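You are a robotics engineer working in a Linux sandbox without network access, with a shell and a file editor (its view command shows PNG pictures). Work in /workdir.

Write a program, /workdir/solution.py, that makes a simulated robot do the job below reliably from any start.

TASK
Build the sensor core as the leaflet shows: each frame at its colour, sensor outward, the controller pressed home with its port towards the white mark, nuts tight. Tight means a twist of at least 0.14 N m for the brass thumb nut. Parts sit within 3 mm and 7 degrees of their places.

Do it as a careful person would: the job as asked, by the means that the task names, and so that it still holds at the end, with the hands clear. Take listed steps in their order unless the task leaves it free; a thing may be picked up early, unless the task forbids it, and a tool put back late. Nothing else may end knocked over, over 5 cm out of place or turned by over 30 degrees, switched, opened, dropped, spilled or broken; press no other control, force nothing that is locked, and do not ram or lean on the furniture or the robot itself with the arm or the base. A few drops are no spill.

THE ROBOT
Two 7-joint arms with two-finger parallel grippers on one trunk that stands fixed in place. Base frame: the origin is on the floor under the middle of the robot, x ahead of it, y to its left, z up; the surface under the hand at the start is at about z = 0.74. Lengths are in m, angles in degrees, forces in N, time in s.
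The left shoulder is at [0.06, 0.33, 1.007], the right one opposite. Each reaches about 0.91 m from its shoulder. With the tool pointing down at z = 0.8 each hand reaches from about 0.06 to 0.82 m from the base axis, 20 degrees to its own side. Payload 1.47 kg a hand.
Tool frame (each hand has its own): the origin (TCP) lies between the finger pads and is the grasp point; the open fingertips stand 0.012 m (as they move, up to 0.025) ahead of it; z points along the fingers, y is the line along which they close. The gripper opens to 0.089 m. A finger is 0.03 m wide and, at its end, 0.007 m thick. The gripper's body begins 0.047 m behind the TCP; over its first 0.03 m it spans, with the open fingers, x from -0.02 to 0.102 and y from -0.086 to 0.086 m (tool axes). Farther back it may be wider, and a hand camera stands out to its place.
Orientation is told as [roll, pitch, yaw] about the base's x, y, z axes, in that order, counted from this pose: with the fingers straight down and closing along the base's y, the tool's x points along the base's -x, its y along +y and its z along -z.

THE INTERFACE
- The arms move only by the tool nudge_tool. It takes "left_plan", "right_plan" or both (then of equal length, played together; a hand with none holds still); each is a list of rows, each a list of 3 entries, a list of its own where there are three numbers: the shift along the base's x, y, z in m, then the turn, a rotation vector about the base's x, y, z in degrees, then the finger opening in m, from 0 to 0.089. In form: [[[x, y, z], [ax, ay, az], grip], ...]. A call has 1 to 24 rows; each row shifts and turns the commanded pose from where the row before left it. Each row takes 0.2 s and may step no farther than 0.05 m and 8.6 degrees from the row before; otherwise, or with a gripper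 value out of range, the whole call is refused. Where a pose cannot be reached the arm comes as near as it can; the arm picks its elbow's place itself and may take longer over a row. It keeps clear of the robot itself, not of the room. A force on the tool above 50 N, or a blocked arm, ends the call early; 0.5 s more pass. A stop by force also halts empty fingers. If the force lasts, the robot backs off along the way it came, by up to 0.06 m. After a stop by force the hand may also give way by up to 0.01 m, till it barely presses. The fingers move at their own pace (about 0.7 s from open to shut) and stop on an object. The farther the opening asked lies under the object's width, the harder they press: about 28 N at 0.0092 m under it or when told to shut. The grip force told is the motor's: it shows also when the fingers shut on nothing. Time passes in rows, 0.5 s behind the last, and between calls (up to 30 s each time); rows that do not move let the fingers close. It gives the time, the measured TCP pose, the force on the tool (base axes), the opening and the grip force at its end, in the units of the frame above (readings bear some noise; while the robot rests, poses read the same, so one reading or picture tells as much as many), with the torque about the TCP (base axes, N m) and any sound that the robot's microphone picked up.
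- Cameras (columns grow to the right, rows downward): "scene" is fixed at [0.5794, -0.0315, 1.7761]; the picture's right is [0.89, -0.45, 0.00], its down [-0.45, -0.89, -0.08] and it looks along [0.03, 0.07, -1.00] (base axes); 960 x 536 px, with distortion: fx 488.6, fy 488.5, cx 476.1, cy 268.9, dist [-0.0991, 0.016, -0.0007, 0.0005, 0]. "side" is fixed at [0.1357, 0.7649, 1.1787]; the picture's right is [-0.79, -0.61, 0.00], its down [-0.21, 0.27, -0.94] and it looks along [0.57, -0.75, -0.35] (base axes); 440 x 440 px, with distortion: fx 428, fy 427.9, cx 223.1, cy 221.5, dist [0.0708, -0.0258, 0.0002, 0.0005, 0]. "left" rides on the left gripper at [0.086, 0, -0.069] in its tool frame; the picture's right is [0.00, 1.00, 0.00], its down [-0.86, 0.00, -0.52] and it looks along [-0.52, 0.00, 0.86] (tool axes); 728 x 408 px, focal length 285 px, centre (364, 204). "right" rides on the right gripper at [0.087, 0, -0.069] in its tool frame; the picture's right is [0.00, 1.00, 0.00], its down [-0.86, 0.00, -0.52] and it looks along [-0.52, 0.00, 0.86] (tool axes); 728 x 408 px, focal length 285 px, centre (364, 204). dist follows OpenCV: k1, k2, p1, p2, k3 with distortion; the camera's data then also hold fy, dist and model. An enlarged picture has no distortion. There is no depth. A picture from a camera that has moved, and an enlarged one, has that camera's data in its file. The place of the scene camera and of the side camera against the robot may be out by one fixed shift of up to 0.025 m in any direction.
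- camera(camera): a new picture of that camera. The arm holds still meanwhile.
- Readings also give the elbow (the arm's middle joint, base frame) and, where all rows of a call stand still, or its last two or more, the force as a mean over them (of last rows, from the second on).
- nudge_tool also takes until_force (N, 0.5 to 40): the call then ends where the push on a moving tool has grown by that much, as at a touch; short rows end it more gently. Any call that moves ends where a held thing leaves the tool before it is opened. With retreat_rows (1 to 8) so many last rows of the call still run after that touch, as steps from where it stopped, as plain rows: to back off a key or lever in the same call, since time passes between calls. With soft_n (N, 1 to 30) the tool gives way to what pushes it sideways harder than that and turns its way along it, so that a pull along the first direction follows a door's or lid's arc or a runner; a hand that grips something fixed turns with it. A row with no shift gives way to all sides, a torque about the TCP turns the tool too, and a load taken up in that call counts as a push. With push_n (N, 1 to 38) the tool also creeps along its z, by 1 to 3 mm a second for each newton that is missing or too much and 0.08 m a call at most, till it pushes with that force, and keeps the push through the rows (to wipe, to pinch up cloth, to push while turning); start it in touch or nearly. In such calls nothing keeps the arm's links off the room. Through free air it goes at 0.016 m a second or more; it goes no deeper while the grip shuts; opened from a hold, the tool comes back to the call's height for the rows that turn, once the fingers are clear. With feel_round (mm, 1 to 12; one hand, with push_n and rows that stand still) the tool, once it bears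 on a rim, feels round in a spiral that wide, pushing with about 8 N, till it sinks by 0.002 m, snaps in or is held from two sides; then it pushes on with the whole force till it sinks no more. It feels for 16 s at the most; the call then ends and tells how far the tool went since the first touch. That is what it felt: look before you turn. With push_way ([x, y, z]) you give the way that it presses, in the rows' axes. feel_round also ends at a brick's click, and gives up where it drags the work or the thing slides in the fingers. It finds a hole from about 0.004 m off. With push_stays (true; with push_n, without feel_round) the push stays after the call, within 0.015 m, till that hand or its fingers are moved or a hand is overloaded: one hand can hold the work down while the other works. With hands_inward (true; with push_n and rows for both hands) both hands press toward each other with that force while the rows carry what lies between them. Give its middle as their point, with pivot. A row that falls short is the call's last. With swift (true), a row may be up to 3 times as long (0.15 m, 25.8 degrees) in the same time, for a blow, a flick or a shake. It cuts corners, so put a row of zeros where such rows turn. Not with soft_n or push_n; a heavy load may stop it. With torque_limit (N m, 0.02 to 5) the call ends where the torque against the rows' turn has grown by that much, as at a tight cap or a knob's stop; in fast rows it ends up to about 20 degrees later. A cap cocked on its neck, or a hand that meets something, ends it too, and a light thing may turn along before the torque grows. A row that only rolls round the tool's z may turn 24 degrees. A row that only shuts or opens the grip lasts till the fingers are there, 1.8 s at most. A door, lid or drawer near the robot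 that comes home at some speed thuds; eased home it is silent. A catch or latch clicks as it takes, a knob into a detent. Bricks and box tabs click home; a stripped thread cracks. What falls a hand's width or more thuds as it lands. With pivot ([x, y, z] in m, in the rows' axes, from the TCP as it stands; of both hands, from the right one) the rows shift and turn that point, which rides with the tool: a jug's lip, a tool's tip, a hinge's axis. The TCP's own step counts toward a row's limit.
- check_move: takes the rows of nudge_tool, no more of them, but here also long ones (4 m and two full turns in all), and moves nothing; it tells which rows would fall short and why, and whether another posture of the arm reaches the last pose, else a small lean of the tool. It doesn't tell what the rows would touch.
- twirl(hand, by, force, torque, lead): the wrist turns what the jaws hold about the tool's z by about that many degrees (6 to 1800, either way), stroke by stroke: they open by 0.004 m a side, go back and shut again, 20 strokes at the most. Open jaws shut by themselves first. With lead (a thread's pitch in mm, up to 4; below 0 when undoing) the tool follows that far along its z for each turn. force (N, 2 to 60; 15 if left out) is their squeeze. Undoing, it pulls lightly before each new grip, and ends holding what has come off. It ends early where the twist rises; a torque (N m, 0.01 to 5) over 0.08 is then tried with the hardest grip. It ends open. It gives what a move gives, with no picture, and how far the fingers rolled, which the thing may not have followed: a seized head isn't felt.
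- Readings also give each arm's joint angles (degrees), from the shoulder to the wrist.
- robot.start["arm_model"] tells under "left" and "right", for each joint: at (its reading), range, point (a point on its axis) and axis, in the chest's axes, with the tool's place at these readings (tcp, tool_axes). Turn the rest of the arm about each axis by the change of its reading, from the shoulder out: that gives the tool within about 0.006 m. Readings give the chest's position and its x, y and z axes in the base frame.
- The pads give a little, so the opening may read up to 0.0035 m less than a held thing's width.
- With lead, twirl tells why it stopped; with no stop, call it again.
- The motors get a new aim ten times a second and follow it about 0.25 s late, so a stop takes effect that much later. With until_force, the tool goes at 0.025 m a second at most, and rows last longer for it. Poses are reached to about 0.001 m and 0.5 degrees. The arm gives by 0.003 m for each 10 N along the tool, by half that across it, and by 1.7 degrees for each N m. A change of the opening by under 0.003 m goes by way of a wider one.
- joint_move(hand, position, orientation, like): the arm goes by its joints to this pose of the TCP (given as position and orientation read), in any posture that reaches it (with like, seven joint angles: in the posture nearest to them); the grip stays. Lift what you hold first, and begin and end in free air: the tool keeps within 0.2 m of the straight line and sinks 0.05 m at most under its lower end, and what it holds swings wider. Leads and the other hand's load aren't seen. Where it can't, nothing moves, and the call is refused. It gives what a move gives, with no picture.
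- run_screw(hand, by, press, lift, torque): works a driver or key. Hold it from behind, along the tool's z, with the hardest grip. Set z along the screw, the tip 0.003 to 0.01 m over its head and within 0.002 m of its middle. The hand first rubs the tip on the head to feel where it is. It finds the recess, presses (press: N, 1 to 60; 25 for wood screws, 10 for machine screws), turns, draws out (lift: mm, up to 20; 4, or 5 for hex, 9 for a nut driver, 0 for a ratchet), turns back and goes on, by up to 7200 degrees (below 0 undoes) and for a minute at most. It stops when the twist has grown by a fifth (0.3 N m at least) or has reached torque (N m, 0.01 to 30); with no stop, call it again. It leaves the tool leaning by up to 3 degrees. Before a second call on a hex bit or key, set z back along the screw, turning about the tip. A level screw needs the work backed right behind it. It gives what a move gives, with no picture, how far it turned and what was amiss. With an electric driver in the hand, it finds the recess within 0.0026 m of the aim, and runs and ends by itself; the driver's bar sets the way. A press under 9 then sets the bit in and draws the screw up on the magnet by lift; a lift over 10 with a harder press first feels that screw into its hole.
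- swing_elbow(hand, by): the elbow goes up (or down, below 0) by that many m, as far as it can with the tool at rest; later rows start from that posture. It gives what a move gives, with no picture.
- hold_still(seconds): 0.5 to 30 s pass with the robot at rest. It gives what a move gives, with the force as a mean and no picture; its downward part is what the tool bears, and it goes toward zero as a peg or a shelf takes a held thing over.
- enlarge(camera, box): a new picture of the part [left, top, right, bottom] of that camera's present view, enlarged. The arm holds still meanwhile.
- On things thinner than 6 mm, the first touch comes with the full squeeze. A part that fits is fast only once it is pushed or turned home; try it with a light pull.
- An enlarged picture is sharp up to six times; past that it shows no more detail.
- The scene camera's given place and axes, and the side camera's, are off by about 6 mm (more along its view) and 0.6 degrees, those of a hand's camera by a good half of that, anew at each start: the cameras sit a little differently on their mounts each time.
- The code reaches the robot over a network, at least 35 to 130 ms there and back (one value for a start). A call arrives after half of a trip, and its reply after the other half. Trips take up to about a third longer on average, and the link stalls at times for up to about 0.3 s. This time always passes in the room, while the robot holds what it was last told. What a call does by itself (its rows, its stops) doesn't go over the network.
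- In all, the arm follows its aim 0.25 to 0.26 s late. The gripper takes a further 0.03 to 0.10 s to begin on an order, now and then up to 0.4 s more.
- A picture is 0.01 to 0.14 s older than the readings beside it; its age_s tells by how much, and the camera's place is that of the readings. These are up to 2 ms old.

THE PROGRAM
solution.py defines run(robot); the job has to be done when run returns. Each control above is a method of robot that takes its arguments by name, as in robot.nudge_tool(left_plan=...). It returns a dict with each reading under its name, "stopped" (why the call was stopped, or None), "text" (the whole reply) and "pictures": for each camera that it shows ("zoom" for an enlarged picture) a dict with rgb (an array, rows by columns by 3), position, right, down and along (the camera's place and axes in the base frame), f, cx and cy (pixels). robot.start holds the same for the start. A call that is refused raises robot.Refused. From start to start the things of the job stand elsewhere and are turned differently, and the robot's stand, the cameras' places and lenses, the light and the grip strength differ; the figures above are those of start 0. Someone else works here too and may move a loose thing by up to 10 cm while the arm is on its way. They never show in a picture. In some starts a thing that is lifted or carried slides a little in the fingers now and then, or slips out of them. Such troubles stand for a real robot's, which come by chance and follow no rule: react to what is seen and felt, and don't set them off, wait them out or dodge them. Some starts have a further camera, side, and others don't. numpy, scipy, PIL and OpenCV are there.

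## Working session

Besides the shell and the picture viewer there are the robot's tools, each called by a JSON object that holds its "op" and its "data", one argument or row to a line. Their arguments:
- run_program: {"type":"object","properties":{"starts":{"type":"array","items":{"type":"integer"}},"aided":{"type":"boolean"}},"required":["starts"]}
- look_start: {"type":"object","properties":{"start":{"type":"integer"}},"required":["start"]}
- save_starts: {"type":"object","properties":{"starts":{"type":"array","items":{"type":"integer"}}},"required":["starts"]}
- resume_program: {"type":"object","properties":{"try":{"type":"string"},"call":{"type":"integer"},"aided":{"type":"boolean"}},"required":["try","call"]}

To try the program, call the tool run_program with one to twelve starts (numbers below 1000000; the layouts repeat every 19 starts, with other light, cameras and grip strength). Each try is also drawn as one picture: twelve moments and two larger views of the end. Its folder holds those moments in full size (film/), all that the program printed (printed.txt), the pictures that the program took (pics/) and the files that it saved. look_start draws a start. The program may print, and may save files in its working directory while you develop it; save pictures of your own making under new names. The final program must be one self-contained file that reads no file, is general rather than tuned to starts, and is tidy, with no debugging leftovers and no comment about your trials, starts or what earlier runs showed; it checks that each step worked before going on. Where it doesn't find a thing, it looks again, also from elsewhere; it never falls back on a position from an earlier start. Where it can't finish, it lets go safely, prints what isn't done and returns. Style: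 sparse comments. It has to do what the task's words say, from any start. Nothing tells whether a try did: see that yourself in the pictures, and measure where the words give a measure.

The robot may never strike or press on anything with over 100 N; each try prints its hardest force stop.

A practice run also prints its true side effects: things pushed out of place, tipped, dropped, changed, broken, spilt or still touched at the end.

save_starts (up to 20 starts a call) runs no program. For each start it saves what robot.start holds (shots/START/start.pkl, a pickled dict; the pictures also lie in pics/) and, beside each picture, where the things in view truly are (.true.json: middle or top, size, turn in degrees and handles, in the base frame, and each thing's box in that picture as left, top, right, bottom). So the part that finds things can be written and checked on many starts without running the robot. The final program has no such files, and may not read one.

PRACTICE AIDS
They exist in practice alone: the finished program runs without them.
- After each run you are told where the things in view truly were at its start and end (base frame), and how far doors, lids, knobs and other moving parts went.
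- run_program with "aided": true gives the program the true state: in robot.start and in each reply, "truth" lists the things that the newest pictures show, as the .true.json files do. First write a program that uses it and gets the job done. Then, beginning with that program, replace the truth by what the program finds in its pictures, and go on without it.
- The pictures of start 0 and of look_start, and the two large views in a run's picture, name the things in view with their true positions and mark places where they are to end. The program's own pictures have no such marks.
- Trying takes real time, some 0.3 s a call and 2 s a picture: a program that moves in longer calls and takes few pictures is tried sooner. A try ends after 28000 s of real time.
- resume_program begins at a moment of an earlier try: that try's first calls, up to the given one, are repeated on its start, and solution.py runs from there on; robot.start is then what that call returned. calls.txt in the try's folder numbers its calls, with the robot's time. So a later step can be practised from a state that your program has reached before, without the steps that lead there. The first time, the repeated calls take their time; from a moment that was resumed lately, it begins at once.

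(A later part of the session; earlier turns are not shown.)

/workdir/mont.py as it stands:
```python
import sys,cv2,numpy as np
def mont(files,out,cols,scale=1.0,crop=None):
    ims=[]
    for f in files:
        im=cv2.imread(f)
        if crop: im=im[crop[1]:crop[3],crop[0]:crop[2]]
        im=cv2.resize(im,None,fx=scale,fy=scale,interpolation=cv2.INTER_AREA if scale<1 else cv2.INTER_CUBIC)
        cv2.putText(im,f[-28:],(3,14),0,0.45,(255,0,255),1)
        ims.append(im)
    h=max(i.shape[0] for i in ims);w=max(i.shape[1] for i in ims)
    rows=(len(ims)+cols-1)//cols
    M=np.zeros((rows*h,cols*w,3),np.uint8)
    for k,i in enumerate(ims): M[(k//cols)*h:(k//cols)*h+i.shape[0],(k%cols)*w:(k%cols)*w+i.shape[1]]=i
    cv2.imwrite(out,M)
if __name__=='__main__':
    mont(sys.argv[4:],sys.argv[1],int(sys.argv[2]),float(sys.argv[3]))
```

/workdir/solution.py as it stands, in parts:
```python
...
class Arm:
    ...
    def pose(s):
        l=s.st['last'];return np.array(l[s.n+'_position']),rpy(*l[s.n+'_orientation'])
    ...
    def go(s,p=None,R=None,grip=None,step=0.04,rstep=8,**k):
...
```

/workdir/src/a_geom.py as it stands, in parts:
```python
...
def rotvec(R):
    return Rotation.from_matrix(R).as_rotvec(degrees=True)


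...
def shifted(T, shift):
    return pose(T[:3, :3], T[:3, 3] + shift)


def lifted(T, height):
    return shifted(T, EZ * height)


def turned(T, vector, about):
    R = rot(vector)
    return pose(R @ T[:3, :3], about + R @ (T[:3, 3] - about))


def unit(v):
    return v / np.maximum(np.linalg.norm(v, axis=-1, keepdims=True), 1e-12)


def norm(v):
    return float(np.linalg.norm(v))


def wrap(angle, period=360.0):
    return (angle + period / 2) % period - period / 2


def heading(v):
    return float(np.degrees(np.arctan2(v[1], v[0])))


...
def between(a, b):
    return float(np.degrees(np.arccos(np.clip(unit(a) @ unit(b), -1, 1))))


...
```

View /workdir/start0/pics/000_scene.png

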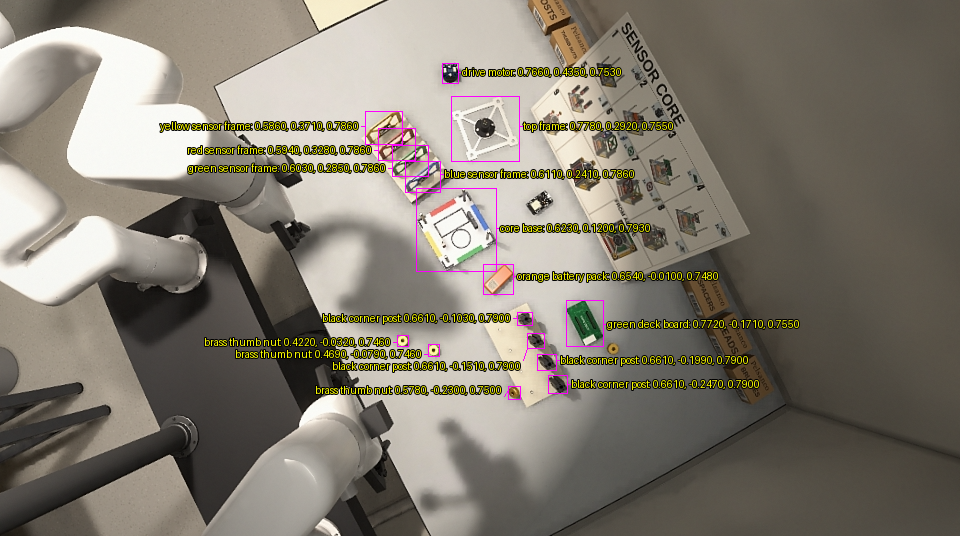

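```bash
cd /workdir && ls runs v shots/0 shots/0/pics && cat shots/0/pics/*scene.true.json | python3 -c "
import json,sys
d=json.load(sys.stdin)
for t in (d if isinstance(d,list) else d.get('things',d)): print(t)
" | cut -c1-330; cat solution.py | head -60; nproc; free -g
```

```text
runs:
002_start0
003_start0
004_start0
005_start3
006_start3
007_start3

shots/0:
pics
start.pkl

shots/0/pics:
000_left.json
000_left.png
000_left.true.json
000_right.json
000_right.png
000_right.true.json
000_scene.json
000_scene.png
000_scene.true.json
000_side.json
000_side.png
000_side.true.json

v:
a.png
b.png
{'name': 'core base', 'centre': [0.623, 0.12, 0.793], 'size': [0.124, 0.124, 0.106], 'yaw': -177.0, 'tilt': 0, 'foot_top_z': [0.74, 0.846], 'box': [416, 188, 496, 271]}
{'name': 'yellow sensor frame', 'centre': [0.586, 0.371, 0.786], 'size': [0.083, 0.007, 0.083], 'yaw': 11.0, 'tilt': 1, 'foot_top_z': [0.744, 0.827], 'box': [365, 111, 402, 144]}
{'name': 'red sensor frame', 'centre': [0.594, 0.328, 0.786], 'size': [0.083, 0.007, 0.083], 'yaw': 11.0, 'tilt': 1, 'foot_top_z': [0.744, 0.827], 'box': [378, 128, 415, 160]}
{'name': 'green sensor frame', 'centre': [0.603, 0.285, 0.786], 'size': [0.083, 0.007, 0.083], 'yaw': 11.0, 'tilt': 1, 'foot_top_z': [0.744, 0.827], 'box': [392, 145, 428, 176]}
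{'name': 'blue sensor frame', 'centre': [0.611, 0.241, 0.786], 'size': [0.083, 0.007, 0.083], 'yaw': 11.0, 'tilt': 1, 'foot_top_z': [0.744, 0.827], 'box': [405, 161, 440, 192]}
{'name': 'black corner post', 'centre': [0.661, -0.103, 0.79], 'size': [0.018, 0.018, 0.084], 'yaw': -90.0, 'tilt': 0, 'foot_top_z': [0.748, 0.832], 'box': [517, 312, 532, 325]}
{'name': 'black corner post', 'centre': [0.661, -0.151, 0.79], 'size': [0.018, 0.018, 0.084], 'yaw': -90.0, 'tilt': 0, 'foot_top_z': [0.748, 0.832], 'box': [527, 333, 544, 348]}
{'name': 'black corner post', 'centre': [0.661, -0.199, 0.79], 'size': [0.018, 0.018, 0.084], 'yaw': -90.0, 'tilt': 0, 'foot_top_z': [0.748, 0.832], 'box': [537, 354, 556, 370]}
{'name': 'black corner post', 'centre': [0.661, -0.247, 0.79], 'size': [0.018, 0.018, 0.084], 'yaw': -90.0, 'tilt': 0, 'foot_top_z': [0.748, 0.832], 'box': [548, 375, 567, 393]}
{'name': 'orange battery pack', 'centre': [0.654, -0.01, 0.748], 'size': [0.063, 0.028, 0.016], 'yaw': -163.0, 'tilt': 0, 'foot_top_z': [0.74, 0.756], 'box': [483, 264, 513, 294]}
{'name': 'drive motor', 'centre': [0.766, 0.435, 0.753], 'size': [0.035, 0.035, 0.027], 'yaw': 158.0, 'tilt': 0, 'foot_top_z': [0.74, 0.767], 'box': [442, 63, 458, 83]}
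{'name': 'green deck board', 'centre': [0.772, -0.171, 0.755], 'size': [0.086, 0.044, 0.01], 'yaw': -90.0, 'tilt': 0, 'foot_top_z': [0.75, 0.76], 'box': [566, 300, 603, 346]}
{'name': 'top frame', 'centre': [0.778, 0.292, 0.755], 'size': [0.114, 0.114, 0.03], 'yaw': 82.0, 'tilt': 0, 'foot_top_z': [0.74, 0.77], 'box': [451, 96, 519, 161]}
{'name': 'brass thumb nut', 'centre': [0.422, -0.032, 0.746], 'size': [0.022, 0.022, 0.013], 'yaw': 149.0, 'tilt': 0, 'foot_top_z': [0.74, 0.753], 'box': [397, 335, 408, 346]}
{'name': 'brass thumb nut', 'centre': [0.469, -0.079, 0.746], 'size': [0.022, 0.022, 0.013], 'yaw': -30.0, 'tilt': 0, 'foot_top_z': [0.74, 0.753], 'box': [428, 344, 439, 356]}
{'name': 'brass thumb nut', 'centre': [0.578, -0.23, 0.75], 'size': [0.022, 0.022, 0.013], 'yaw': 151.0, 'tilt': 45, 'foot_top_z': [0.735, 0.764], 'box': [508, 386, 520, 399]}
import numpy as np, pickle, cv2
from scipy.spatial.transform import Rotation as Rot
R0=np.diag([-1.,1,-1])
def rpy(r,p,y): return Rot.from_euler('xyz',[r,p,y],degrees=True).as_matrix()@R0
class Arm:
    def __init__(s,robot,name,st):
        s.r=robot;s.n=name;s.st=st;s.grip=st['last'][name+'_finger_gap']
        s.grip=min(s.grip,0.089)
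    def pose(s):
        l=s.st['last'];return np.array(l[s.n+'_position']),rpy(*l[s.n+'_orientation'])
    def call(s,rows,**k):
        r=s.r.nudge_tool(**{s.n+'_plan':rows},**k);s.st['last']=r;return r
    def go(s,p=None,R=None,grip=None,step=0.04,rstep=8,**k):
        p0,Ra=s.pose()
        p=p0 if p is None else np.array(p,float);R=Ra if R is None else R
        if grip is not None:s.grip=grip
        d=p-p0;w=Rot.from_matrix(R@Ra.T).as_rotvec(degrees=True)
        n=int(max(1,np.ceil(np.linalg.norm(d)/step),np.ceil(np.linalg.norm(w)/rstep)))
        rows=[[(d/n).tolist(),(w/n).tolist(),s.grip]]*n
        while rows:
            r=s.call(rows[:24],**k);rows=rows[24:]
            if r['stopped']:break
        p1,R1=s.pose()
        print(s.n,'go',np.round(p,4),'err',np.round((p1-p)*1000,1),np.round(Rot.from_matrix(R1@R.T).as_rotvec(degrees=True),1),'F',r[s.n+'_ft_force'],'gap',r[s.n+'_finger_gap'],r['stopped'],'t',r['time'],list(r.get('pictures',{})))
        return r
CAMP=np.array([0.0865,0,-0.069])
def look(arm,X,yaw,dist,half,pitch=0,beta=15,extra=()):
    R=Rot.from_euler('z',yaw,degrees=True).as_matrix()@rpy(0,pitch,0)
    b=np.radians(beta);d=np.array([-np.sin(b),0,np.cos(b)])
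    p=np.array(X)-R@(CAMP+d*dist)
    turn(arm,p,yaw,R)
    arm.st['last']=r=arm.r.hold_still(seconds=0.5)
    return shot(arm,X,half)
def turn(arm,p,yaw,R):
    y0=getattr(arm,'yaw',0);p0,Ra=arm.pose()
    if abs(yaw-y0)>150:
        arm.go((p+p0)/2,rpy(0,0,(yaw+y0)/2),step=0.03)
    arm.yaw=yaw;arm.go(p,R,step=0.03)
def shot(arm,X,half):
    p,R=arm.pose();d=R.T@(np.array(X)-p)-CAMP
    z=d@[-.5165,0,.8563];u=364+285.1*d[1]/z;v=204+285.1*(d@[-.8563,0,-.5165])/z;w=half/z*285
    box=[int(max(0,u-w*1.78)),int(max(0,v-w)),int(min(728,u+w*1.78)),int(min(408,v+w))]
    r=arm.r.enlarge(camera=arm.n,box=box)
    l=arm.st['last']
    arm.st.setdefault('log',[]).append(dict(pic=r['pictures']['zoom'],arm=arm.n,p=p,R=R,j=l[arm.n+'_joint angles'],gap=l[arm.n+'_finger_gap'],X=X))
    return r
def run(robot):
    st={'last':robot.start};L=Arm(robot,'left',st);R=Arm(robot,'right',st)
    R.go([0.40,-0.25,1.05],rpy(0,0,-90));R.yaw=-90
    L.go([0.45,0.15,0.95],rpy(0,0,0))
    X=[0.42,0.15,1.0]
    look(R,X,-90,0.3,0.11,100,10)
    st['log'][-1]['other']=L.pose()
    L.go(None,rpy(0,0,90))
    X=[0.45,0.15,0.99]
    look(R,X,-90,0.3,0.07,100,10)
    st['log'][-1]['other']=L.pose()
    for g in (0.06,0.045,0.03,0.018,0.0):
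        r=L.call([[[0,0,0],[0,0,0],g]]);L.grip=g
        print(g,r['left_finger_gap'],r['left_grip_force'],r['time'])
2
               total        used        free      shared  buff/cache   available
Mem:               3           0           3           0           0           3
Swap:              0           0           0
```

```bash
cd /workdir && cat > truth.py <<'E'
import json,glob
def truth(s):
    out={}
    for f in sorted(glob.glob(f'/workdir/shots/{s}/pics/*.true.json')):
        d=json.load(open(f))
        for t in (d if isinstance(d,list) else d.get('things',d)):
            out[(t['name'],tuple(t['centre']))]=t
    return list(out.values())
if __name__=='__main__':
    ab={'core base':'B','yellow sensor frame':'Y','blue sensor frame':'Bl','orange battery pack':'bat','drive motor':'mot','green deck board':'dk','top frame':'top','brass thumb nut':'n','black corner post':'p'}
    for s in range(19):
        L=[];np_=0
        for t in truth(s):
            n=ab.get(t['name'])
            if n is None:
                if 'sensor frame' in t['name']: continue
                n=t['name']
            if n=='p':
                np_+=1
                if np_>1: continue
            c=t['centre'];L.append(f"{n}({c[0]*100:.0f},{c[1]*100:.0f}"+(f",z{c[2]*1000-740:.0f}" if n=='n' else '')+(f"|{t['yaw']:.0f}" if n not in('n','Bl','top') else '')+(f" T{t['tilt']}" if t['tilt']>3 else '')+")")
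        print(s,' '.join(L))
E
python3 truth.py; python3 mont.py v/a.png 4 0.42 $(for s in 1 2 4 5 6 7 8 9 10 11 12 13; do echo shots/$s/pics/000_scene.png; done)
```

```text
0 B(62,12|-177) Y(59,37|11) Bl(61,24) p(66,-10|-90) bat(65,-1|-163) mot(77,44|158) dk(77,-17|-90) top(78,29) n(42,-3,z6) n(47,-8,z6) n(58,-23,z10 T45)
1 B(59,-11|-79) Y(42,21|26) Bl(48,9) p(46,-17|-98) bat(42,-2|81) mot(62,1|-180) dk(70,-34|-94) top(62,20) n(41,-16,z14) n(61,-22,z6) n(40,-26,z14)
2 B(54,10|-38) Y(50,36|-1) Bl(49,22) p(61,-10|-89) bat(74,8|-20) mot(71,-8|-171) dk(74,-17|-62) top(73,36) n(47,-6,z6) n(51,-18,z6 T180) n(49,-24,z6)
3 B(42,12|-79) Y(51,40|-2) Bl(51,27) p(58,-9|-93) bat(48,-0|-117) mot(56,7|-57) dk(73,-13|-86) top(64,35) n(42,-11,z6) n(36,-8,z6) n(42,-33,z6)
4 B(48,7|-154) Y(59,35|-28) Bl(52,24) p(62,-8|-89) bat(70,-28|-177) mot(70,21|177) dk(76,-10|-62) top(72,31) n(41,-10,z6) n(47,-20,z6) n(54,-18,z10 T48)
5 B(41,14|65) Y(45,42|21) Bl(50,30) p(53,-7|-96) bat(70,-3|131) mot(74,21|159) dk(68,-14|-115) top(67,36) n(71,15,z6) n(54,0,z6) n(46,-8,z14)
6 B(62,-3|97) Y(44,25|35) Bl(51,14) p(63,-23|-93) bat(42,-1|156) mot(66,27|161) dk(76,-28|-59) top(73,15) n(57,-14,z6) n(40,-16,z6) n(57,-32,z14)
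7 B(69,2|-106) Y(55,27|2) Bl(56,14) p(66,-20|-90) bat(60,-46|-93) mot(76,-17|83) dk(82,-28|-68) top(74,25) n(56,-11,z6) n(48,-12,z6) n(59,-26,z14)
8 B(44,8|137) Y(45,38|-26) Bl(39,26) p(57,-4|-86) bat(72,-3|-39) mot(55,51|-77) dk(69,-14|-64) top(65,30) n(41,-12,z6) n(39,-5,z6) n(54,-14,z14)
9 B(57,8|17) Y(60,35|-16) Bl(56,22) p(63,-15|-87) bat(77,16|-41) mot(58,47|88) dk(72,-15|-86) top(74,34) n(68,-1,z6) n(59,-13,z14) n(39,-14,z6)
10 B(57,7|176) Y(45,38|9) Bl(47,25) p(59,-11|-99) bat(75,-26|147) mot(44,11|-175) dk(70,-13|-120) top(66,26) n(42,-11,z6) n(42,-5,z6) n(52,-20,z14)
11 B(42,6|-80) Y(52,36|-11) Bl(50,23) p(53,-15|-111) bat(74,-21|-101) mot(60,-3|-169) dk(62,-24|-109) top(69,21) n(60,-12,z6) n(47,-16,z14) n(45,-22,z14)
12 B(60,2|-87) Y(49,34|21) Bl(54,22) p(61,-15|-90) bat(47,-2|172) mot(71,-14|-64) dk(76,-23|-101) top(72,25) n(38,-9,z6) n(53,-24,z10 T53) n(50,-16,z6)
13 B(50,4|-132) Y(50,36|6) Bl(51,23) p(58,-12|-86) bat(66,-34|-48) mot(71,-10|21) dk(70,-21|-106) top(64,27) n(36,-1,z6) n(45,-15,z6) n(55,-20,z14)
14 B(50,16|50) Y(59,42|-32) Bl(52,30) p(62,-6|-81) bat(68,9|6) mot(75,31|165) dk(76,-13|-103) top(74,41) n(46,-1,z6) n(59,-14,z14) n(43,-7,z6)
15 B(52,12|-117) Y(52,38|4) Bl(53,25) p(57,-14|-83) bat(34,-4|4) mot(66,20|63) dk(66,-16|-74) top(68,44) n(39,9,z6) n(52,-1,z6) n(59,-4,z6)
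16 B(50,-9|43) Y(46,21|31) Bl(53,10) p(49,-25|-90) bat(64,-1|172) mot(68,-16|142) dk(68,-31|-96) top(69,24) n(58,-29,z6) n(44,-30,z14) n(59,-34,z6)
17 B(51,12|-147) Y(54,37|0) Bl(54,24) p(57,-9|-92) bat(71,-6|90) mot(46,43|-114) dk(68,-17|-116) top(66,36) n(54,0,z6) n(38,-4,z6) n(39,-15,z6)
18 B(50,3|-55) Y(46,35|3) Bl(47,22) p(56,-12|-89) bat(71,-5|-32) mot(57,17|-153) dk(71,-24|-91) top(64,32) n(49,-12,z14) n(31,-7,z6) n(32,-22,z6)
```

View /workdir/v/a.png

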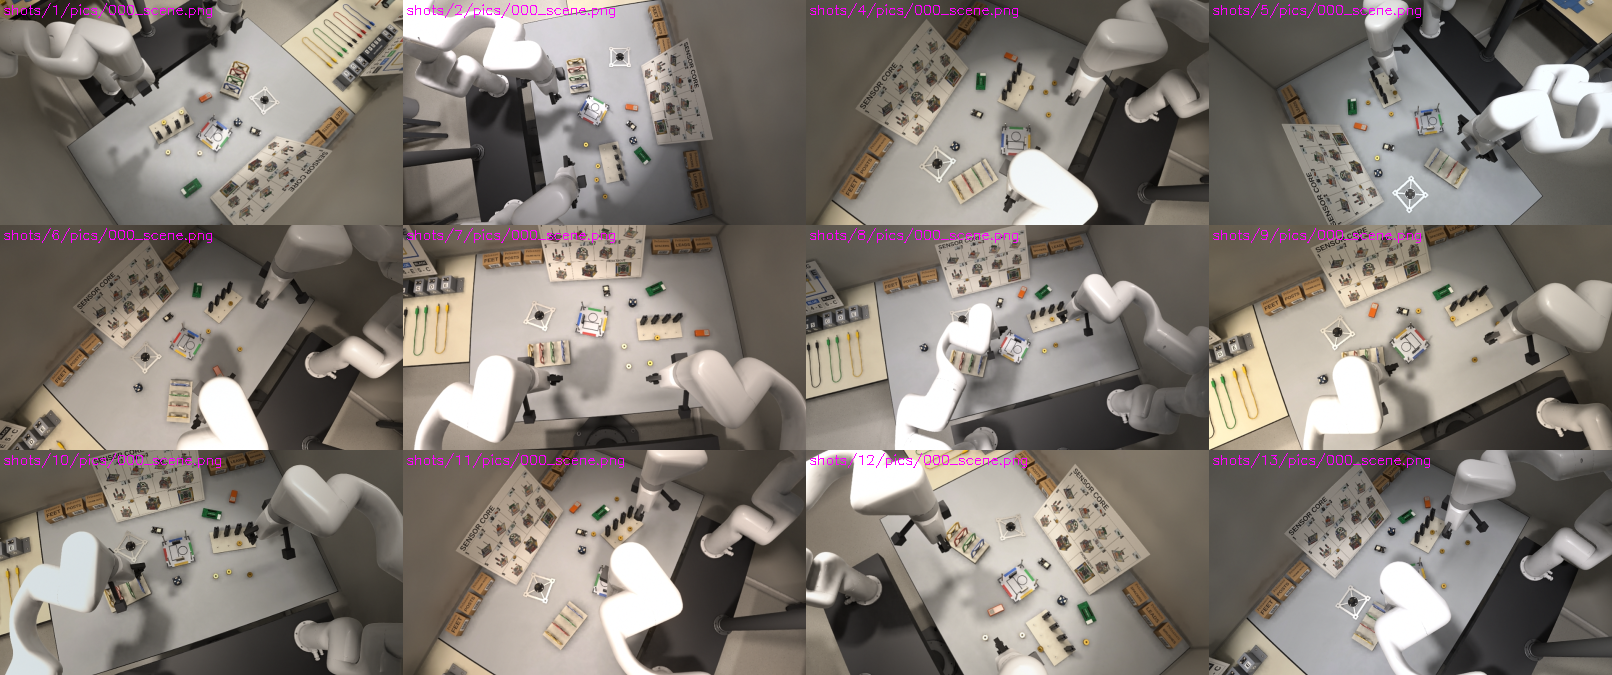

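```bash
cd /workdir && cat > src/d_arm.py <<'E'

# ---------------------------------------------------------------- the arms

LENS = np.array([0.0866, 0, -0.0693])
LENS_AXES = np.array([[0, -0.8563, -0.5165], [1, 0, 0], [0, -0.5165, 0.8563]])
OPEN = 0.089


def tool(p, yaw, lean=(0, 0, 0)):
    return pose(rot(lean) @ rz(yaw) @ DOWN, p)


def split(T):
    """A tool pose's lean from straight down, as a rotation vector, and its yaw."""
    lean = unit(np.cross(-EZ, T[:3, 2])) * between(-EZ, T[:3, 2])
    return lean, heading(rot(-lean) @ T[:3, 1]) - 90


def camera_pose(picture):
    u, _, vt = np.linalg.svd(np.array([picture["right"], picture["down"], picture["along"]]).T)
    return pose(u @ vt, picture["position"])


class Arm:
    def __init__(self, robot, readings, name):
        self.robot, self.readings, self.name = robot, readings, name
        self.side = 1 if name == "left" else -1
        self.shoulder = np.array([0.06, 0.33 * self.side, 1.007])
        self.grip, self.aim = min(self.gap, OPEN), self.T

    def read(self, what):
        return np.array(self.readings[f"{self.name}_{what}"], float)

    @property
    def T(self):
        R = Rotation.from_euler("xyz", self.read("orientation"), degrees=True).as_matrix()
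        return pose(R @ DOWN, self.read("position"))

    @property
    def gap(self):
        return float(self.read("finger_gap"))

    def call(self, control, **arguments):
        reply = getattr(self.robot, control)(**arguments)
        self.readings.update(reply)
        return reply

    def wrist(self, T):
        """How far the wrist is wound, from 0 to 360; at both ends the camera faces the shoulder."""
        return (self.side * (split(T)[1] - heading(T[:3, 3] - self.shoulder)) + 10) % 360 - 10

    def stretch(self, T):
        d = T[:3, 3] - 0.247 * T[:3, 2] - self.shoulder
        axial = d @ T[:3, 2]
        return np.hypot(axial, norm(d - axial * T[:3, 2]) - 0.076)

    def line(self, start, goal, step):
        """Poses from start to goal, turning the way round that the wrist can go."""
        (lean0, yaw0), (lean1, yaw1) = split(start), split(goal)
        swing = wrap(heading(goal[:3, 3] - self.shoulder) - heading(start[:3, 3] - self.shoulder))
        turn = self.side * (self.wrist(goal) - self.wrist(start)) + swing
        shift = goal[:3, 3] - start[:3, 3]
        count = int(max(norm(shift) / step, (norm(lean1 - lean0) + abs(turn)) / 7.5)) + 1
        return [tool(start[:3, 3] + shift * s, yaw0 + turn * s, lean0 + (lean1 - lean0) * s)
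                for s in np.arange(1, count + 1) / count]

    def rows(self, start, poses):
        return [[(b[:3, 3] - a[:3, 3]).tolist(), rotvec(b[:3, :3] @ a[:3, :3].T).tolist(), self.grip]
                for a, b in zip([start, *poses], poses)]

    def play(self, rows, **options):
        for k in range(0, len(rows), 24):
            reply = self.call("nudge_tool", **{f"{self.name}_plan": rows[k:k + 24]}, **options)
            if reply["stopped"]:
                self.aim = self.T
                break
            for shift, turn, _ in rows[k:k + 24]:
                self.aim = pose(rot(turn) @ self.aim[:3, :3], self.aim[:3, 3] + shift)
        return reply["stopped"]

    def move(self, *goals, step=0.04, **options):
        poses = [self.aim]
        for goal in goals:
            poses += self.line(poses[-1], goal, step)
        return self.play(self.rows(poses[0], poses[1:]), **options)

    def fingers(self, opening):
        self.grip = float(np.clip(opening, 0, OPEN))
        self.play(self.rows(self.aim, [self.aim]))
E
cat > mkx <<'E'
#!/bin/bash
# builds solution.py from the library and an experiment file
cat src/[a-d]_*.py "$1" > solution.py
E
chmod +x mkx
cat > x1.py <<'E'

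import pickle
def err(a,T=None):
    T=a.aim if T is None else T
    return f"{np.round((a.T[:3,3]-T[:3,3])*1e3,2)} {np.round(rotvec(a.T[:3,:3]@T[:3,:3].T),2)}"
def run(robot):
    rd=dict(robot.start);L=Arm(robot,rd,'left');R=Arm(robot,rd,'right')
    print([k for k in rd]); 
    for a in (L,R):
        a.move(tool([0.24,0.38*a.side,1.0],a.side*90));print(err(a),a.read('joint angles'),a.read('elbow'))
    robot.camera(camera='scene')
    r=robot.check_move(left_plan=[[[0.3,-0.3,-0.1],[0,0,90],0.05],[[0.35,0,0],[0,0,0],0.05],[[-0.35,0,0],[0,0,200],0.05],[[0,0,0],[0,0,-100],0.05]]);print(r)
    r=robot.check_move(left_plan=[[[0.3,-0.3,-0.1],[0,0,90],0.05]]);print(r)
    B=[t for t in rd['truth'] if t['name']=='core base'][0]
    C=at(B['centre'][0]*1e3,B['centre'][1]*1e3,740,B['yaw'])
    best=[]
    for x in (-38.5,38.5):
        for y in (0,180):
            for p in (-15,0,15):
                G=at(x,0,50,90+y)@pose(DOWN@rot(EY*p))
                for a in (L,R):
                    if 25<a.wrist(C@G)<315: best.append((round(a.stretch(C@G),3),x,y,p,a.name,round(a.wrist(C@G))))
    print(sorted(best)[:8])
    best=[b for b in best if b[3]==0]
    _,x,y,p,n,_=min(best);a=L if n=='left' else R
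    G=at(x,0,50,90+y)@pose(DOWN@rot(EY*p))
    a.fingers(0.025)
    a.move(lifted(C@G,0.12));print(err(a),a.read('joint angles'),a.wrist(a.T))
    a.move(C@G,step=0.02,until_force=8);print(err(a),rd['text'])
    a.fingers(0);print(a.gap)
    a.move(lifted(C@G,0.03),step=0.01);print(err(a),a.read('ft_force'),a.read('torque'))
    C2=shifted(turned(C,EZ*40,C[:3,3]),[-0.27,0.03,0])
    a.move(lifted(C2@G,0.03),step=0.02);print(err(a),a.read('ft_force'),a.read('torque'))
    s=a.move(lifted(C2@G,-0.004),step=0.005,until_force=9);print(s,err(a,C2@G),a.read('ft_force'))
    a.play(a.rows(a.aim,[a.aim]*3));print(err(a,C2@G),a.read('ft_force'))
    a.fingers(0.025);print(err(a,C2@G),a.read('ft_force'))
    a.move(lifted(C2@G,0.13));print(err(a))
    # settling
    T0=a.aim.copy()
    for k in range(3):
        a.play(a.rows(a.aim,[a.aim]));print('zero',err(a))
    for d in ([1,0,0],[1,0,0],[-1,0,0],[-1,0,0],[0,.5,0],[0,.5,0],[0,-.5,0],[0,-.5,0],[0,0,-2],[0,0,-2],[0,0,-10],[0,0,-10],[0,0,10],[.2,0,0],[.2,0,0],[.2,0,0]):
        a.move(shifted(a.aim,np.array(d)*MM));print(d,err(a))
    for k in range(3):
        goal=shifted(T0,np.array([[30,-50,0],[-40,20,20],[0,60,-10]][k])*MM);goal=turned(goal,EZ*[30,-20,10][k],goal[:3,3])
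        a.move(goal);print('big',err(a,goal))
        for j in range(5):
            T=a.T;a.play(a.rows(T,[goal]));print('  ',err(a,goal))
E
./mkx x1.py
```

```text
(no output)
```

{"op": "run_program", "data": {
  "starts": [7],
  "aided": true
}}

```text
start 7: the program ran to its end; ended at 79 s after 54 calls; force stops 0; side effects: none; picture: runs/008_start7/film.png
truly, at the start (base frame, m): core base middle [0.686, 0.015, 0.793], turned -106.0 degrees; yellow sensor frame middle [0.554, 0.268, 0.786], turned 2.0 degrees; red sensor frame middle [0.555, 0.224, 0.786], turned 2.0 degrees; green sensor frame middle [0.556, 0.18, 0.786], turned 2.0 degrees; blue sensor frame middle [0.558, 0.136, 0.786], turned 2.0 degrees; black corner post middle [0.661, -0.203, 0.79], turned -90.0 degrees; black corner post middle [0.661, -0.251, 0.79], turned -90.0 degrees; black corner post middle [0.661, -0.299, 0.79], turned -90.0 degrees; black corner post middle [0.661, -0.347, 0.79], turned -90.0 degrees; orange battery pack middle [0.596, -0.46, 0.748], turned -93.0 degrees; drive motor middle [0.757, -0.17, 0.753], turned 83.0 degrees; green deck board middle [0.817, -0.283, 0.755], turned -68.0 degrees; top frame middle [0.735, 0.246, 0.755], turned -115.0 degrees; brass thumb nut middle [0.565, -0.114, 0.746], turned 7.0 degrees; brass thumb nut middle [0.479, -0.125, 0.746], turned 173.0 degrees; brass thumb nut middle [0.589, -0.258, 0.754], turned -109.0 degrees
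truly, at the end (base frame, m): core base middle [0.418, 0.045, 0.793], turned -66.0 degrees; yellow sensor frame middle [0.554, 0.268, 0.786], turned 2.0 degrees; red sensor frame middle [0.555, 0.224, 0.786], turned 2.0 degrees; green sensor frame middle [0.556, 0.18, 0.786], turned 2.0 degrees; blue sensor frame middle [0.558, 0.136, 0.786], turned 2.0 degrees; black corner post middle [0.661, -0.203, 0.79], turned -90.0 degrees; black corner post middle [0.661, -0.251, 0.79], turned -90.0 degrees; black corner post middle [0.661, -0.299, 0.79], turned -90.0 degrees; black corner post middle [0.661, -0.347, 0.79], turned -90.0 degrees; orange battery pack middle [0.596, -0.46, 0.748], turned -93.0 degrees; drive motor middle [0.757, -0.17, 0.753], turned 83.0 degrees; green deck board middle [0.817, -0.283, 0.755], turned -68.0 degrees; top frame middle [0.735, 0.246, 0.755], turned -115.0 degrees; brass thumb nut middle [0.565, -0.114, 0.746], turned 7.0 degrees; brass thumb nut middle [0.479, -0.125, 0.746], turned 173.0 degrees; brass thumb nut middle [0.589, -0.258, 0.754], turned -109.0 degrees
.0216, 0.789]
right_orientation: [0.1, 0.2, -16.2]
right_ft_force: [0.2, 0.7, -0.7]
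right_torque: [0.01, 0.03, -0.01]
right_finger_gap: 0.0248
right_grip_force: 0.0
right_joint angles: [41.8, 59.6, -28.0, 60.6, 26.6, 65.6, -148.8]
right_elbow: [0.2813, -0.1646, 1.1151]
right joints allow a turn about the tool's z of: [330.0, -30.0]
chest position: [0.0, -0.0, 1.0069]
chest axes: [[1.0, 0.0, 0.0], [0.0, 1.0, 0.0], [0.0, 0.0, 1.0]]
0.0068
[-1.39  0.51 -0.5 ] [-0.42  0.33 -0.2 ] [ 0.6  0.4 -7.7] [-0.32  0.1   0.01]
[ 1.84 -1.73  1.3 ] [0.1  0.26 0.1 ] [ 0.3 -0.5 -8.6] [-0.22 -0.09  0.  ]
None [ 1.84 -0.03 -0.9 ] [0.47 0.43 0.2 ] [-1.7 -0.9  0.6]
[ 1.44 -0.23 -0.9 ] [0.42 0.3  0.1 ] [-3.4 -3.2  0.7]
[ 1.34 -1.33 -1.8 ] [ 0.1   0.26 -0.  ] [0.3 0.  0.7]
[0.94 0.17 1.9 ] [-0.05 -0.13 -0.  ]
zero [1.24 0.37 2.1 ] [-0.09 -0.04 -0.  ]
zero [1.24 0.37 2.1 ] [-0.09 -0.04 -0.  ]
zero [1.24 0.37 2.1 ] [-0.09 -0.04 -0.  ]
[1, 0, 0] [1.44 0.17 2.  ] [-0.09 -0.04 -0.  ]
[1, 0, 0] [1.64 0.17 1.  ] [-0.09 -0.04 -0.  ]
[-1, 0, 0] [1.34 0.37 1.1 ] [-0.09 -0.04 -0.  ]
[-1, 0, 0] [ 1.24 -0.43  1.2 ] [-0.09 -0.04 -0.  ]
[0, 0.5, 0] [ 1.14 -0.13  0.5 ] [-0.09 -0.04 -0.  ]
[0, 0.5, 0] [ 1.14 -0.53  0.7 ] [-0.09 -0.04  0.  ]
[0, -0.5, 0] [ 1.14 -0.03  0.6 ] [-0.09 -0.04 -0.  ]
[0, -0.5, 0] [ 1.24  0.47 -0.4 ] [-0.09 -0.04 -0.  ]
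[0, 0, -2] [0.04 0.67 0.6 ] [-0.09 -0.04 -0.  ]
[0, 0, -2] [ 0.24 -0.93 -0.1 ] [-0.09 -0.04  0.1 ]
[0, 0, -10] [ 0.54 -1.23  0.3 ] [-0.09 -0.04 -0.  ]
[0, 0, -10] [-0.36 -1.03 -0.6 ] [-0.09 -0.04 -0.  ]
[0, 0, 10] [-0.26 -0.53  0.3 ] [-0.09 -0.04  0.1 ]
[0.2, 0, 0] [-0.16 -0.73  0.2 ] [-0.09 -0.04  0.  ]
[0.2, 0, 0] [-0.36 -0.73  0.2 ] [-0.09 -0.04  0.  ]
[0.2, 0, 0] [-0.66 -1.63  0.3 ] [-0.09 -0.04  0.  ]
big [ 2.64  0.57 -0.6 ] [ 0.02 -0.14  0.2 ]
   [-0.36  0.37  0.1 ] [ 0.08 -0.06 -0.2 ]
   [ 0.04 -0.83  0.3 ] [-0.27  0.32  0.2 ]
   [-0.06  0.07  0.4 ] [ 0.24 -0.18  0.1 ]
   [0.04 0.37 0.5 ] [-0.26 -0.18 -0.3 ]
   [ 0.44 -0.53 -0.1 ] [0.18 0.24 0.1 ]
big [3.64 0.77 0.3 ] [ 0.01 -0.1   0.1 ]
   [-1.16  0.07 -0.3 ] [ 0.01 -0.1  -0.  ]
   [ 0.54 -0.73  0.6 ] [ 0.01 -0.1  -0.  ]
   [ 0.14  0.47 -0.2 ] [ 0.07  0.51 -0.1 ]
   [-0.36  0.67  0.3 ] [ 0.01 -0.1  -0.  ]
   [-0.56 -0.13 -1.  ] [ 0.01 -0.1  -0.1 ]
big [3.94 0.27 0.  ] [-0.08 -0.06  0.3 ]
   [-0.96  0.57 -0.4 ] [-0.03 -0.14 -0.3 ]
   [ 0.04 -0.73  0.5 ] [-0.    0.36  0.2 ]
   [ 0.54  0.67 -0.4 ] [-0.03 -0.14 -0.2 ]
   [ 1.04 -0.53  0.7 ] [-0.03 -0.14  0.3 ]
   [-1.16  0.87 -0.7 ] [-0.03 -0.14 -0.2 ]
```

```bash
cd /workdir && head -c 3800 runs/008_start7/printed.txt; python3 mont.py v/a.png 1 0.8 $(ls runs/008_start7/pics/*scene.png | tail -1)
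```

```text
['stopped', 'text', 'time', 'left_position', 'left_orientation', 'left_ft_force', 'left_torque', 'left_finger_gap', 'left_grip_force', 'left_joint angles', 'left_elbow', 'right_position', 'right_orientation', 'right_ft_force', 'right_torque', 'right_finger_gap', 'right_grip_force', 'right_joint angles', 'right_elbow', 'chest position', 'chest axes', 'truth', 'pictures', 'arm_model']
[ 1.9 -0.4  1.6] [-0.2 -0.2  0. ] [  3.7 -63.8 -11.9 155.1 -10.5  88.1 -91.3] [-0.1777  0.3592  1.1817]
[-0.7  1.1  1. ] [ 0.3 -0.2  0.1] [ 27.2 -71.5 -24.5 154.2 -23.   94.9 -73.3] [-0.1619 -0.4711  1.1447]
{'stopped': None, 'text': 'left hand would fall short: row 2, 3 (row 2: the arm is stretched; short by 0.166 m and 0.0 degrees; another posture of the arm reaches the last pose)', 'left hand would fall short': 'row 2, 3 (row 2: the arm is stretched; short by 0.166 m and 0.0 degrees; another posture of the arm reaches the last pose)', 'truth': [{'name': 'core base', 'centre': [0.686, 0.015, 0.793], 'size': [0.124, 0.124, 0.106], 'yaw': -106.0, 'tilt': 0, 'foot_top_z': [0.74, 0.846]}, {'name': 'yellow sensor frame', 'centre': [0.554, 0.268, 0.786], 'size': [0.083, 0.007, 0.083], 'yaw': 2.0, 'tilt': 1, 'foot_top_z': [0.744, 0.827]}, {'name': 'red sensor frame', 'centre': [0.555, 0.224, 0.786], 'size': [0.083, 0.007, 0.083], 'yaw': 2.0, 'tilt': 1, 'foot_top_z': [0.744, 0.827]}, {'name': 'green sensor frame', 'centre': [0.556, 0.18, 0.786], 'size': [0.083, 0.007, 0.083], 'yaw': 2.0, 'tilt': 1, 'foot_top_z': [0.744, 0.827]}, {'name': 'blue sensor frame', 'centre': [0.558, 0.136, 0.786], 'size': [0.083, 0.007, 0.083], 'yaw': 2.0, 'tilt': 1, 'foot_top_z': [0.744, 0.827]}, {'name': 'black corner post', 'centre': [0.661, -0.203, 0.79], 'size': [0.018, 0.018, 0.084], 'yaw': -90.0, 'tilt':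 0, 'foot_top_z': [0.748, 0.832]}, {'name': 'black corner post', 'centre': [0.661, -0.251, 0.79], 'size': [0.018, 0.018, 0.084], 'yaw': -90.0, 'tilt': 0, 'foot_top_z': [0.748, 0.832]}, {'name': 'black corner post', 'centre': [0.661, -0.299, 0.79], 'size': [0.018, 0.018, 0.084], 'yaw': -90.0, 'tilt': 0, 'foot_top_z': [0.748, 0.832]}, {'name': 'black corner post', 'centre': [0.661, -0.347, 0.79], 'size': [0.018, 0.018, 0.084], 'yaw': -90.0, 'tilt': 0, 'foot_top_z': [0.748, 0.832]}, {'name': 'orange battery pack', 'centre': [0.596, -0.46, 0.748], 'size': [0.063, 0.028, 0.016], 'yaw': -93.0, 'tilt': 0, 'foot_top_z': [0.74, 0.756]}, {'name': 'drive motor', 'centre': [0.757, -0.17, 0.753], 'size': [0.035, 0.035, 0.027], 'yaw': 83.0, 'tilt': 0, 'foot_top_z': [0.74, 0.767]}, {'name': 'green deck board', 'centre': [0.817, -0.283, 0.755], 'size': [0.086, 0.044, 0.01], 'yaw': -68.0, 'tilt': 0, 'foot_top_z': [0.75, 0.76]}, {'name': 'top frame', 'centre': [0.735, 0.246, 0.755], 'size': [0.114, 0.114, 0.03], 'yaw': -115.0, 'tilt': 0, 'foot_top_z': [0.74, 0.77]}, {'name': 'brass thumb nut', 'centre': [0.565, -0.114, 0.746], 'size': [0.022, 0.022, 0.013], 'yaw': 7.0, 'tilt': 0, 'foot_top_z': [0.74, 0.753]}, {'name': 'brass thumb nut', 'centre': [0.479, -0.125, 0.746], 'size': [0.022, 0.022, 0.013], 'yaw': 173.0, 'tilt': 0, 'foot_top_z': [0.74, 0.753]}, {'name': 'brass thumb nut', 'centre': [0.589, -0.258, 0.754], 'size': [0.022, 0.022, 0.013], 'yaw': -109.0, 'tilt': 0, 'foot_top_z': [0.748, 0.761]}], 'pictures': {}}
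{'stopped': None, 'text': 'every row is in reach', 'every row is in reach': '', 'truth': [{'name': 'core base', 'centre': [0.686, 0.015, 0.793], 'size': [0.124, 0.124, 0.106], 'yaw': -106.0, 'tilt': 0, 'foot_top_z': [0.74, 0.846]}, {'name': 'yellow sensor frame', 'centre': [0.554, 0.268, 0.786], 'size': [0.083, 0.007, 0.083], 'yaw': 2.0, 'tilt': 1, 'foot_top_z': [0.744, 0.827]}, {'name': 'red sensor frame', 'centre': [0.555, 0.224, 0.786], 'size': [0.083, 0.007, 0.083], 'yaw': 2.
```

View /workdir/v/a.png

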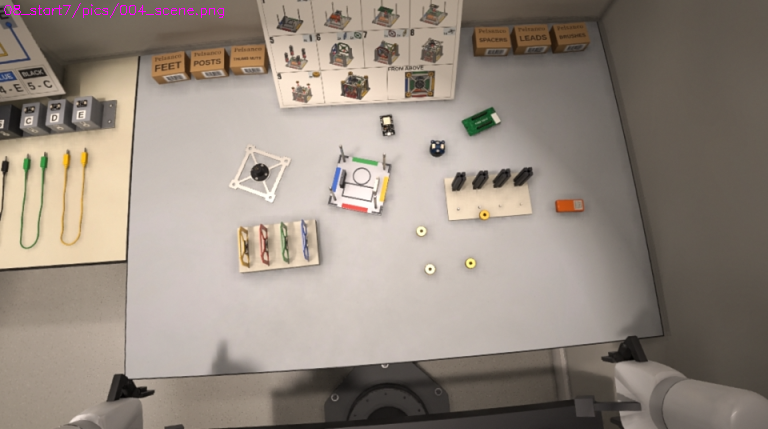

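```bash
cd /workdir && cat > x2.py <<'E'

import pickle
def run(robot):
    rd=dict(robot.start);L=Arm(robot,rd,'left');R=Arm(robot,rd,'right')
    log=[]
    def rec(tag,a): log.append((tag,a.aim.copy(),a.T,a.read('joint angles'),rd['time']))
    a=R
    L.move(tool([0.30,0.33,1.02],90))
    a.move(tool([0.45,0.0,0.93],-100));rec('big',a)
    for tag,d,w,n in (('x',[.25,0,0],[0,0,0],16),('y',[0,.25,0],[0,0,0],16),('z',[0,0,-.25],[0,0,0],16),('rx',[0,0,0],[.12,0,0],12),('rz',[0,0,0],[0,0,.12],12),('z3',[0,0,-3],[0,0,0],12)):
        for k in range(n):
            a.play([[(np.array(d)*MM).tolist(),w,a.grip]]);rec(tag,a)
    for k in range(3):
        a.move(lifted(a.aim,0.03));rec('up',a)
        a.move(lifted(a.aim,-0.03),step=0.003);rec('down',a)
        a.move(lifted(a.aim,0.03));rec('up',a)
        a.move(lifted(a.aim,-0.03),step=0.01,until_force=5);rec('downf',a)
    for k in range(6):
        a.move(shifted(a.aim,[0.06*(-1)**k,0,0]));rec('bigx',a)
    for k in range(6):
        a.move(turned(a.aim,EZ*30*(-1)**k,a.aim[:3,3]));rec('bigr',a)
    pickle.dump(log,open('log.pkl','wb'))
E
./mkx x2.py
```

```text
(no output)
```

{"op": "run_program", "data": {
  "starts": [7]
}}

```text
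start 7: the program ran to its end; ended at 106 s after 110 calls; force stops 0; side effects: none; picture: runs/009_start7/film.png
truly, at the start (base frame, m): core base middle [0.686, 0.015, 0.793], turned -106.0 degrees; yellow sensor frame middle [0.554, 0.268, 0.786], turned 2.0 degrees; red sensor frame middle [0.555, 0.224, 0.786], turned 2.0 degrees; green sensor frame middle [0.556, 0.18, 0.786], turned 2.0 degrees; blue sensor frame middle [0.558, 0.136, 0.786], turned 2.0 degrees; black corner post middle [0.661, -0.203, 0.79], turned -90.0 degrees; black corner post middle [0.661, -0.251, 0.79], turned -90.0 degrees; black corner post middle [0.661, -0.299, 0.79], turned -90.0 degrees; black corner post middle [0.661, -0.347, 0.79], turned -90.0 degrees; orange battery pack middle [0.596, -0.46, 0.748], turned -93.0 degrees; drive motor middle [0.757, -0.17, 0.753], turned 83.0 degrees; green deck board middle [0.817, -0.283, 0.755], turned -68.0 degrees; top frame middle [0.735, 0.246, 0.755], turned -115.0 degrees; brass thumb nut middle [0.565, -0.114, 0.746], turned 7.0 degrees; brass thumb nut middle [0.479, -0.125, 0.746], turned 173.0 degrees; brass thumb nut middle [0.589, -0.258, 0.754], turned -109.0 degrees
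truly, at the end (base frame, m): core base middle [0.686, 0.015, 0.793], turned -106.0 degrees; yellow sensor frame middle [0.554, 0.268, 0.786], turned 2.0 degrees; red sensor frame middle [0.555, 0.224, 0.786], turned 2.0 degrees; green sensor frame middle [0.556, 0.18, 0.786], turned 2.0 degrees; blue sensor frame middle [0.558, 0.136, 0.786], turned 2.0 degrees; black corner post middle [0.661, -0.203, 0.79], turned -90.0 degrees; black corner post middle [0.661, -0.251, 0.79], turned -90.0 degrees; black corner post middle [0.661, -0.299, 0.79], turned -90.0 degrees; black corner post middle [0.661, -0.347, 0.79], turned -90.0 degrees; orange battery pack middle [0.596, -0.46, 0.748], turned -93.0 degrees; drive motor middle [0.757, -0.17, 0.753], turned 83.0 degrees; green deck board middle [0.817, -0.283, 0.755], turned -68.0 degrees; top frame middle [0.735, 0.246, 0.755], turned -115.0 degrees; brass thumb nut middle [0.565, -0.114, 0.746], turned 7.0 degrees; brass thumb nut middle [0.479, -0.125, 0.746], turned 173.0 degrees; brass thumb nut middle [0.589, -0.258, 0.754], turned -109.0 degrees
```

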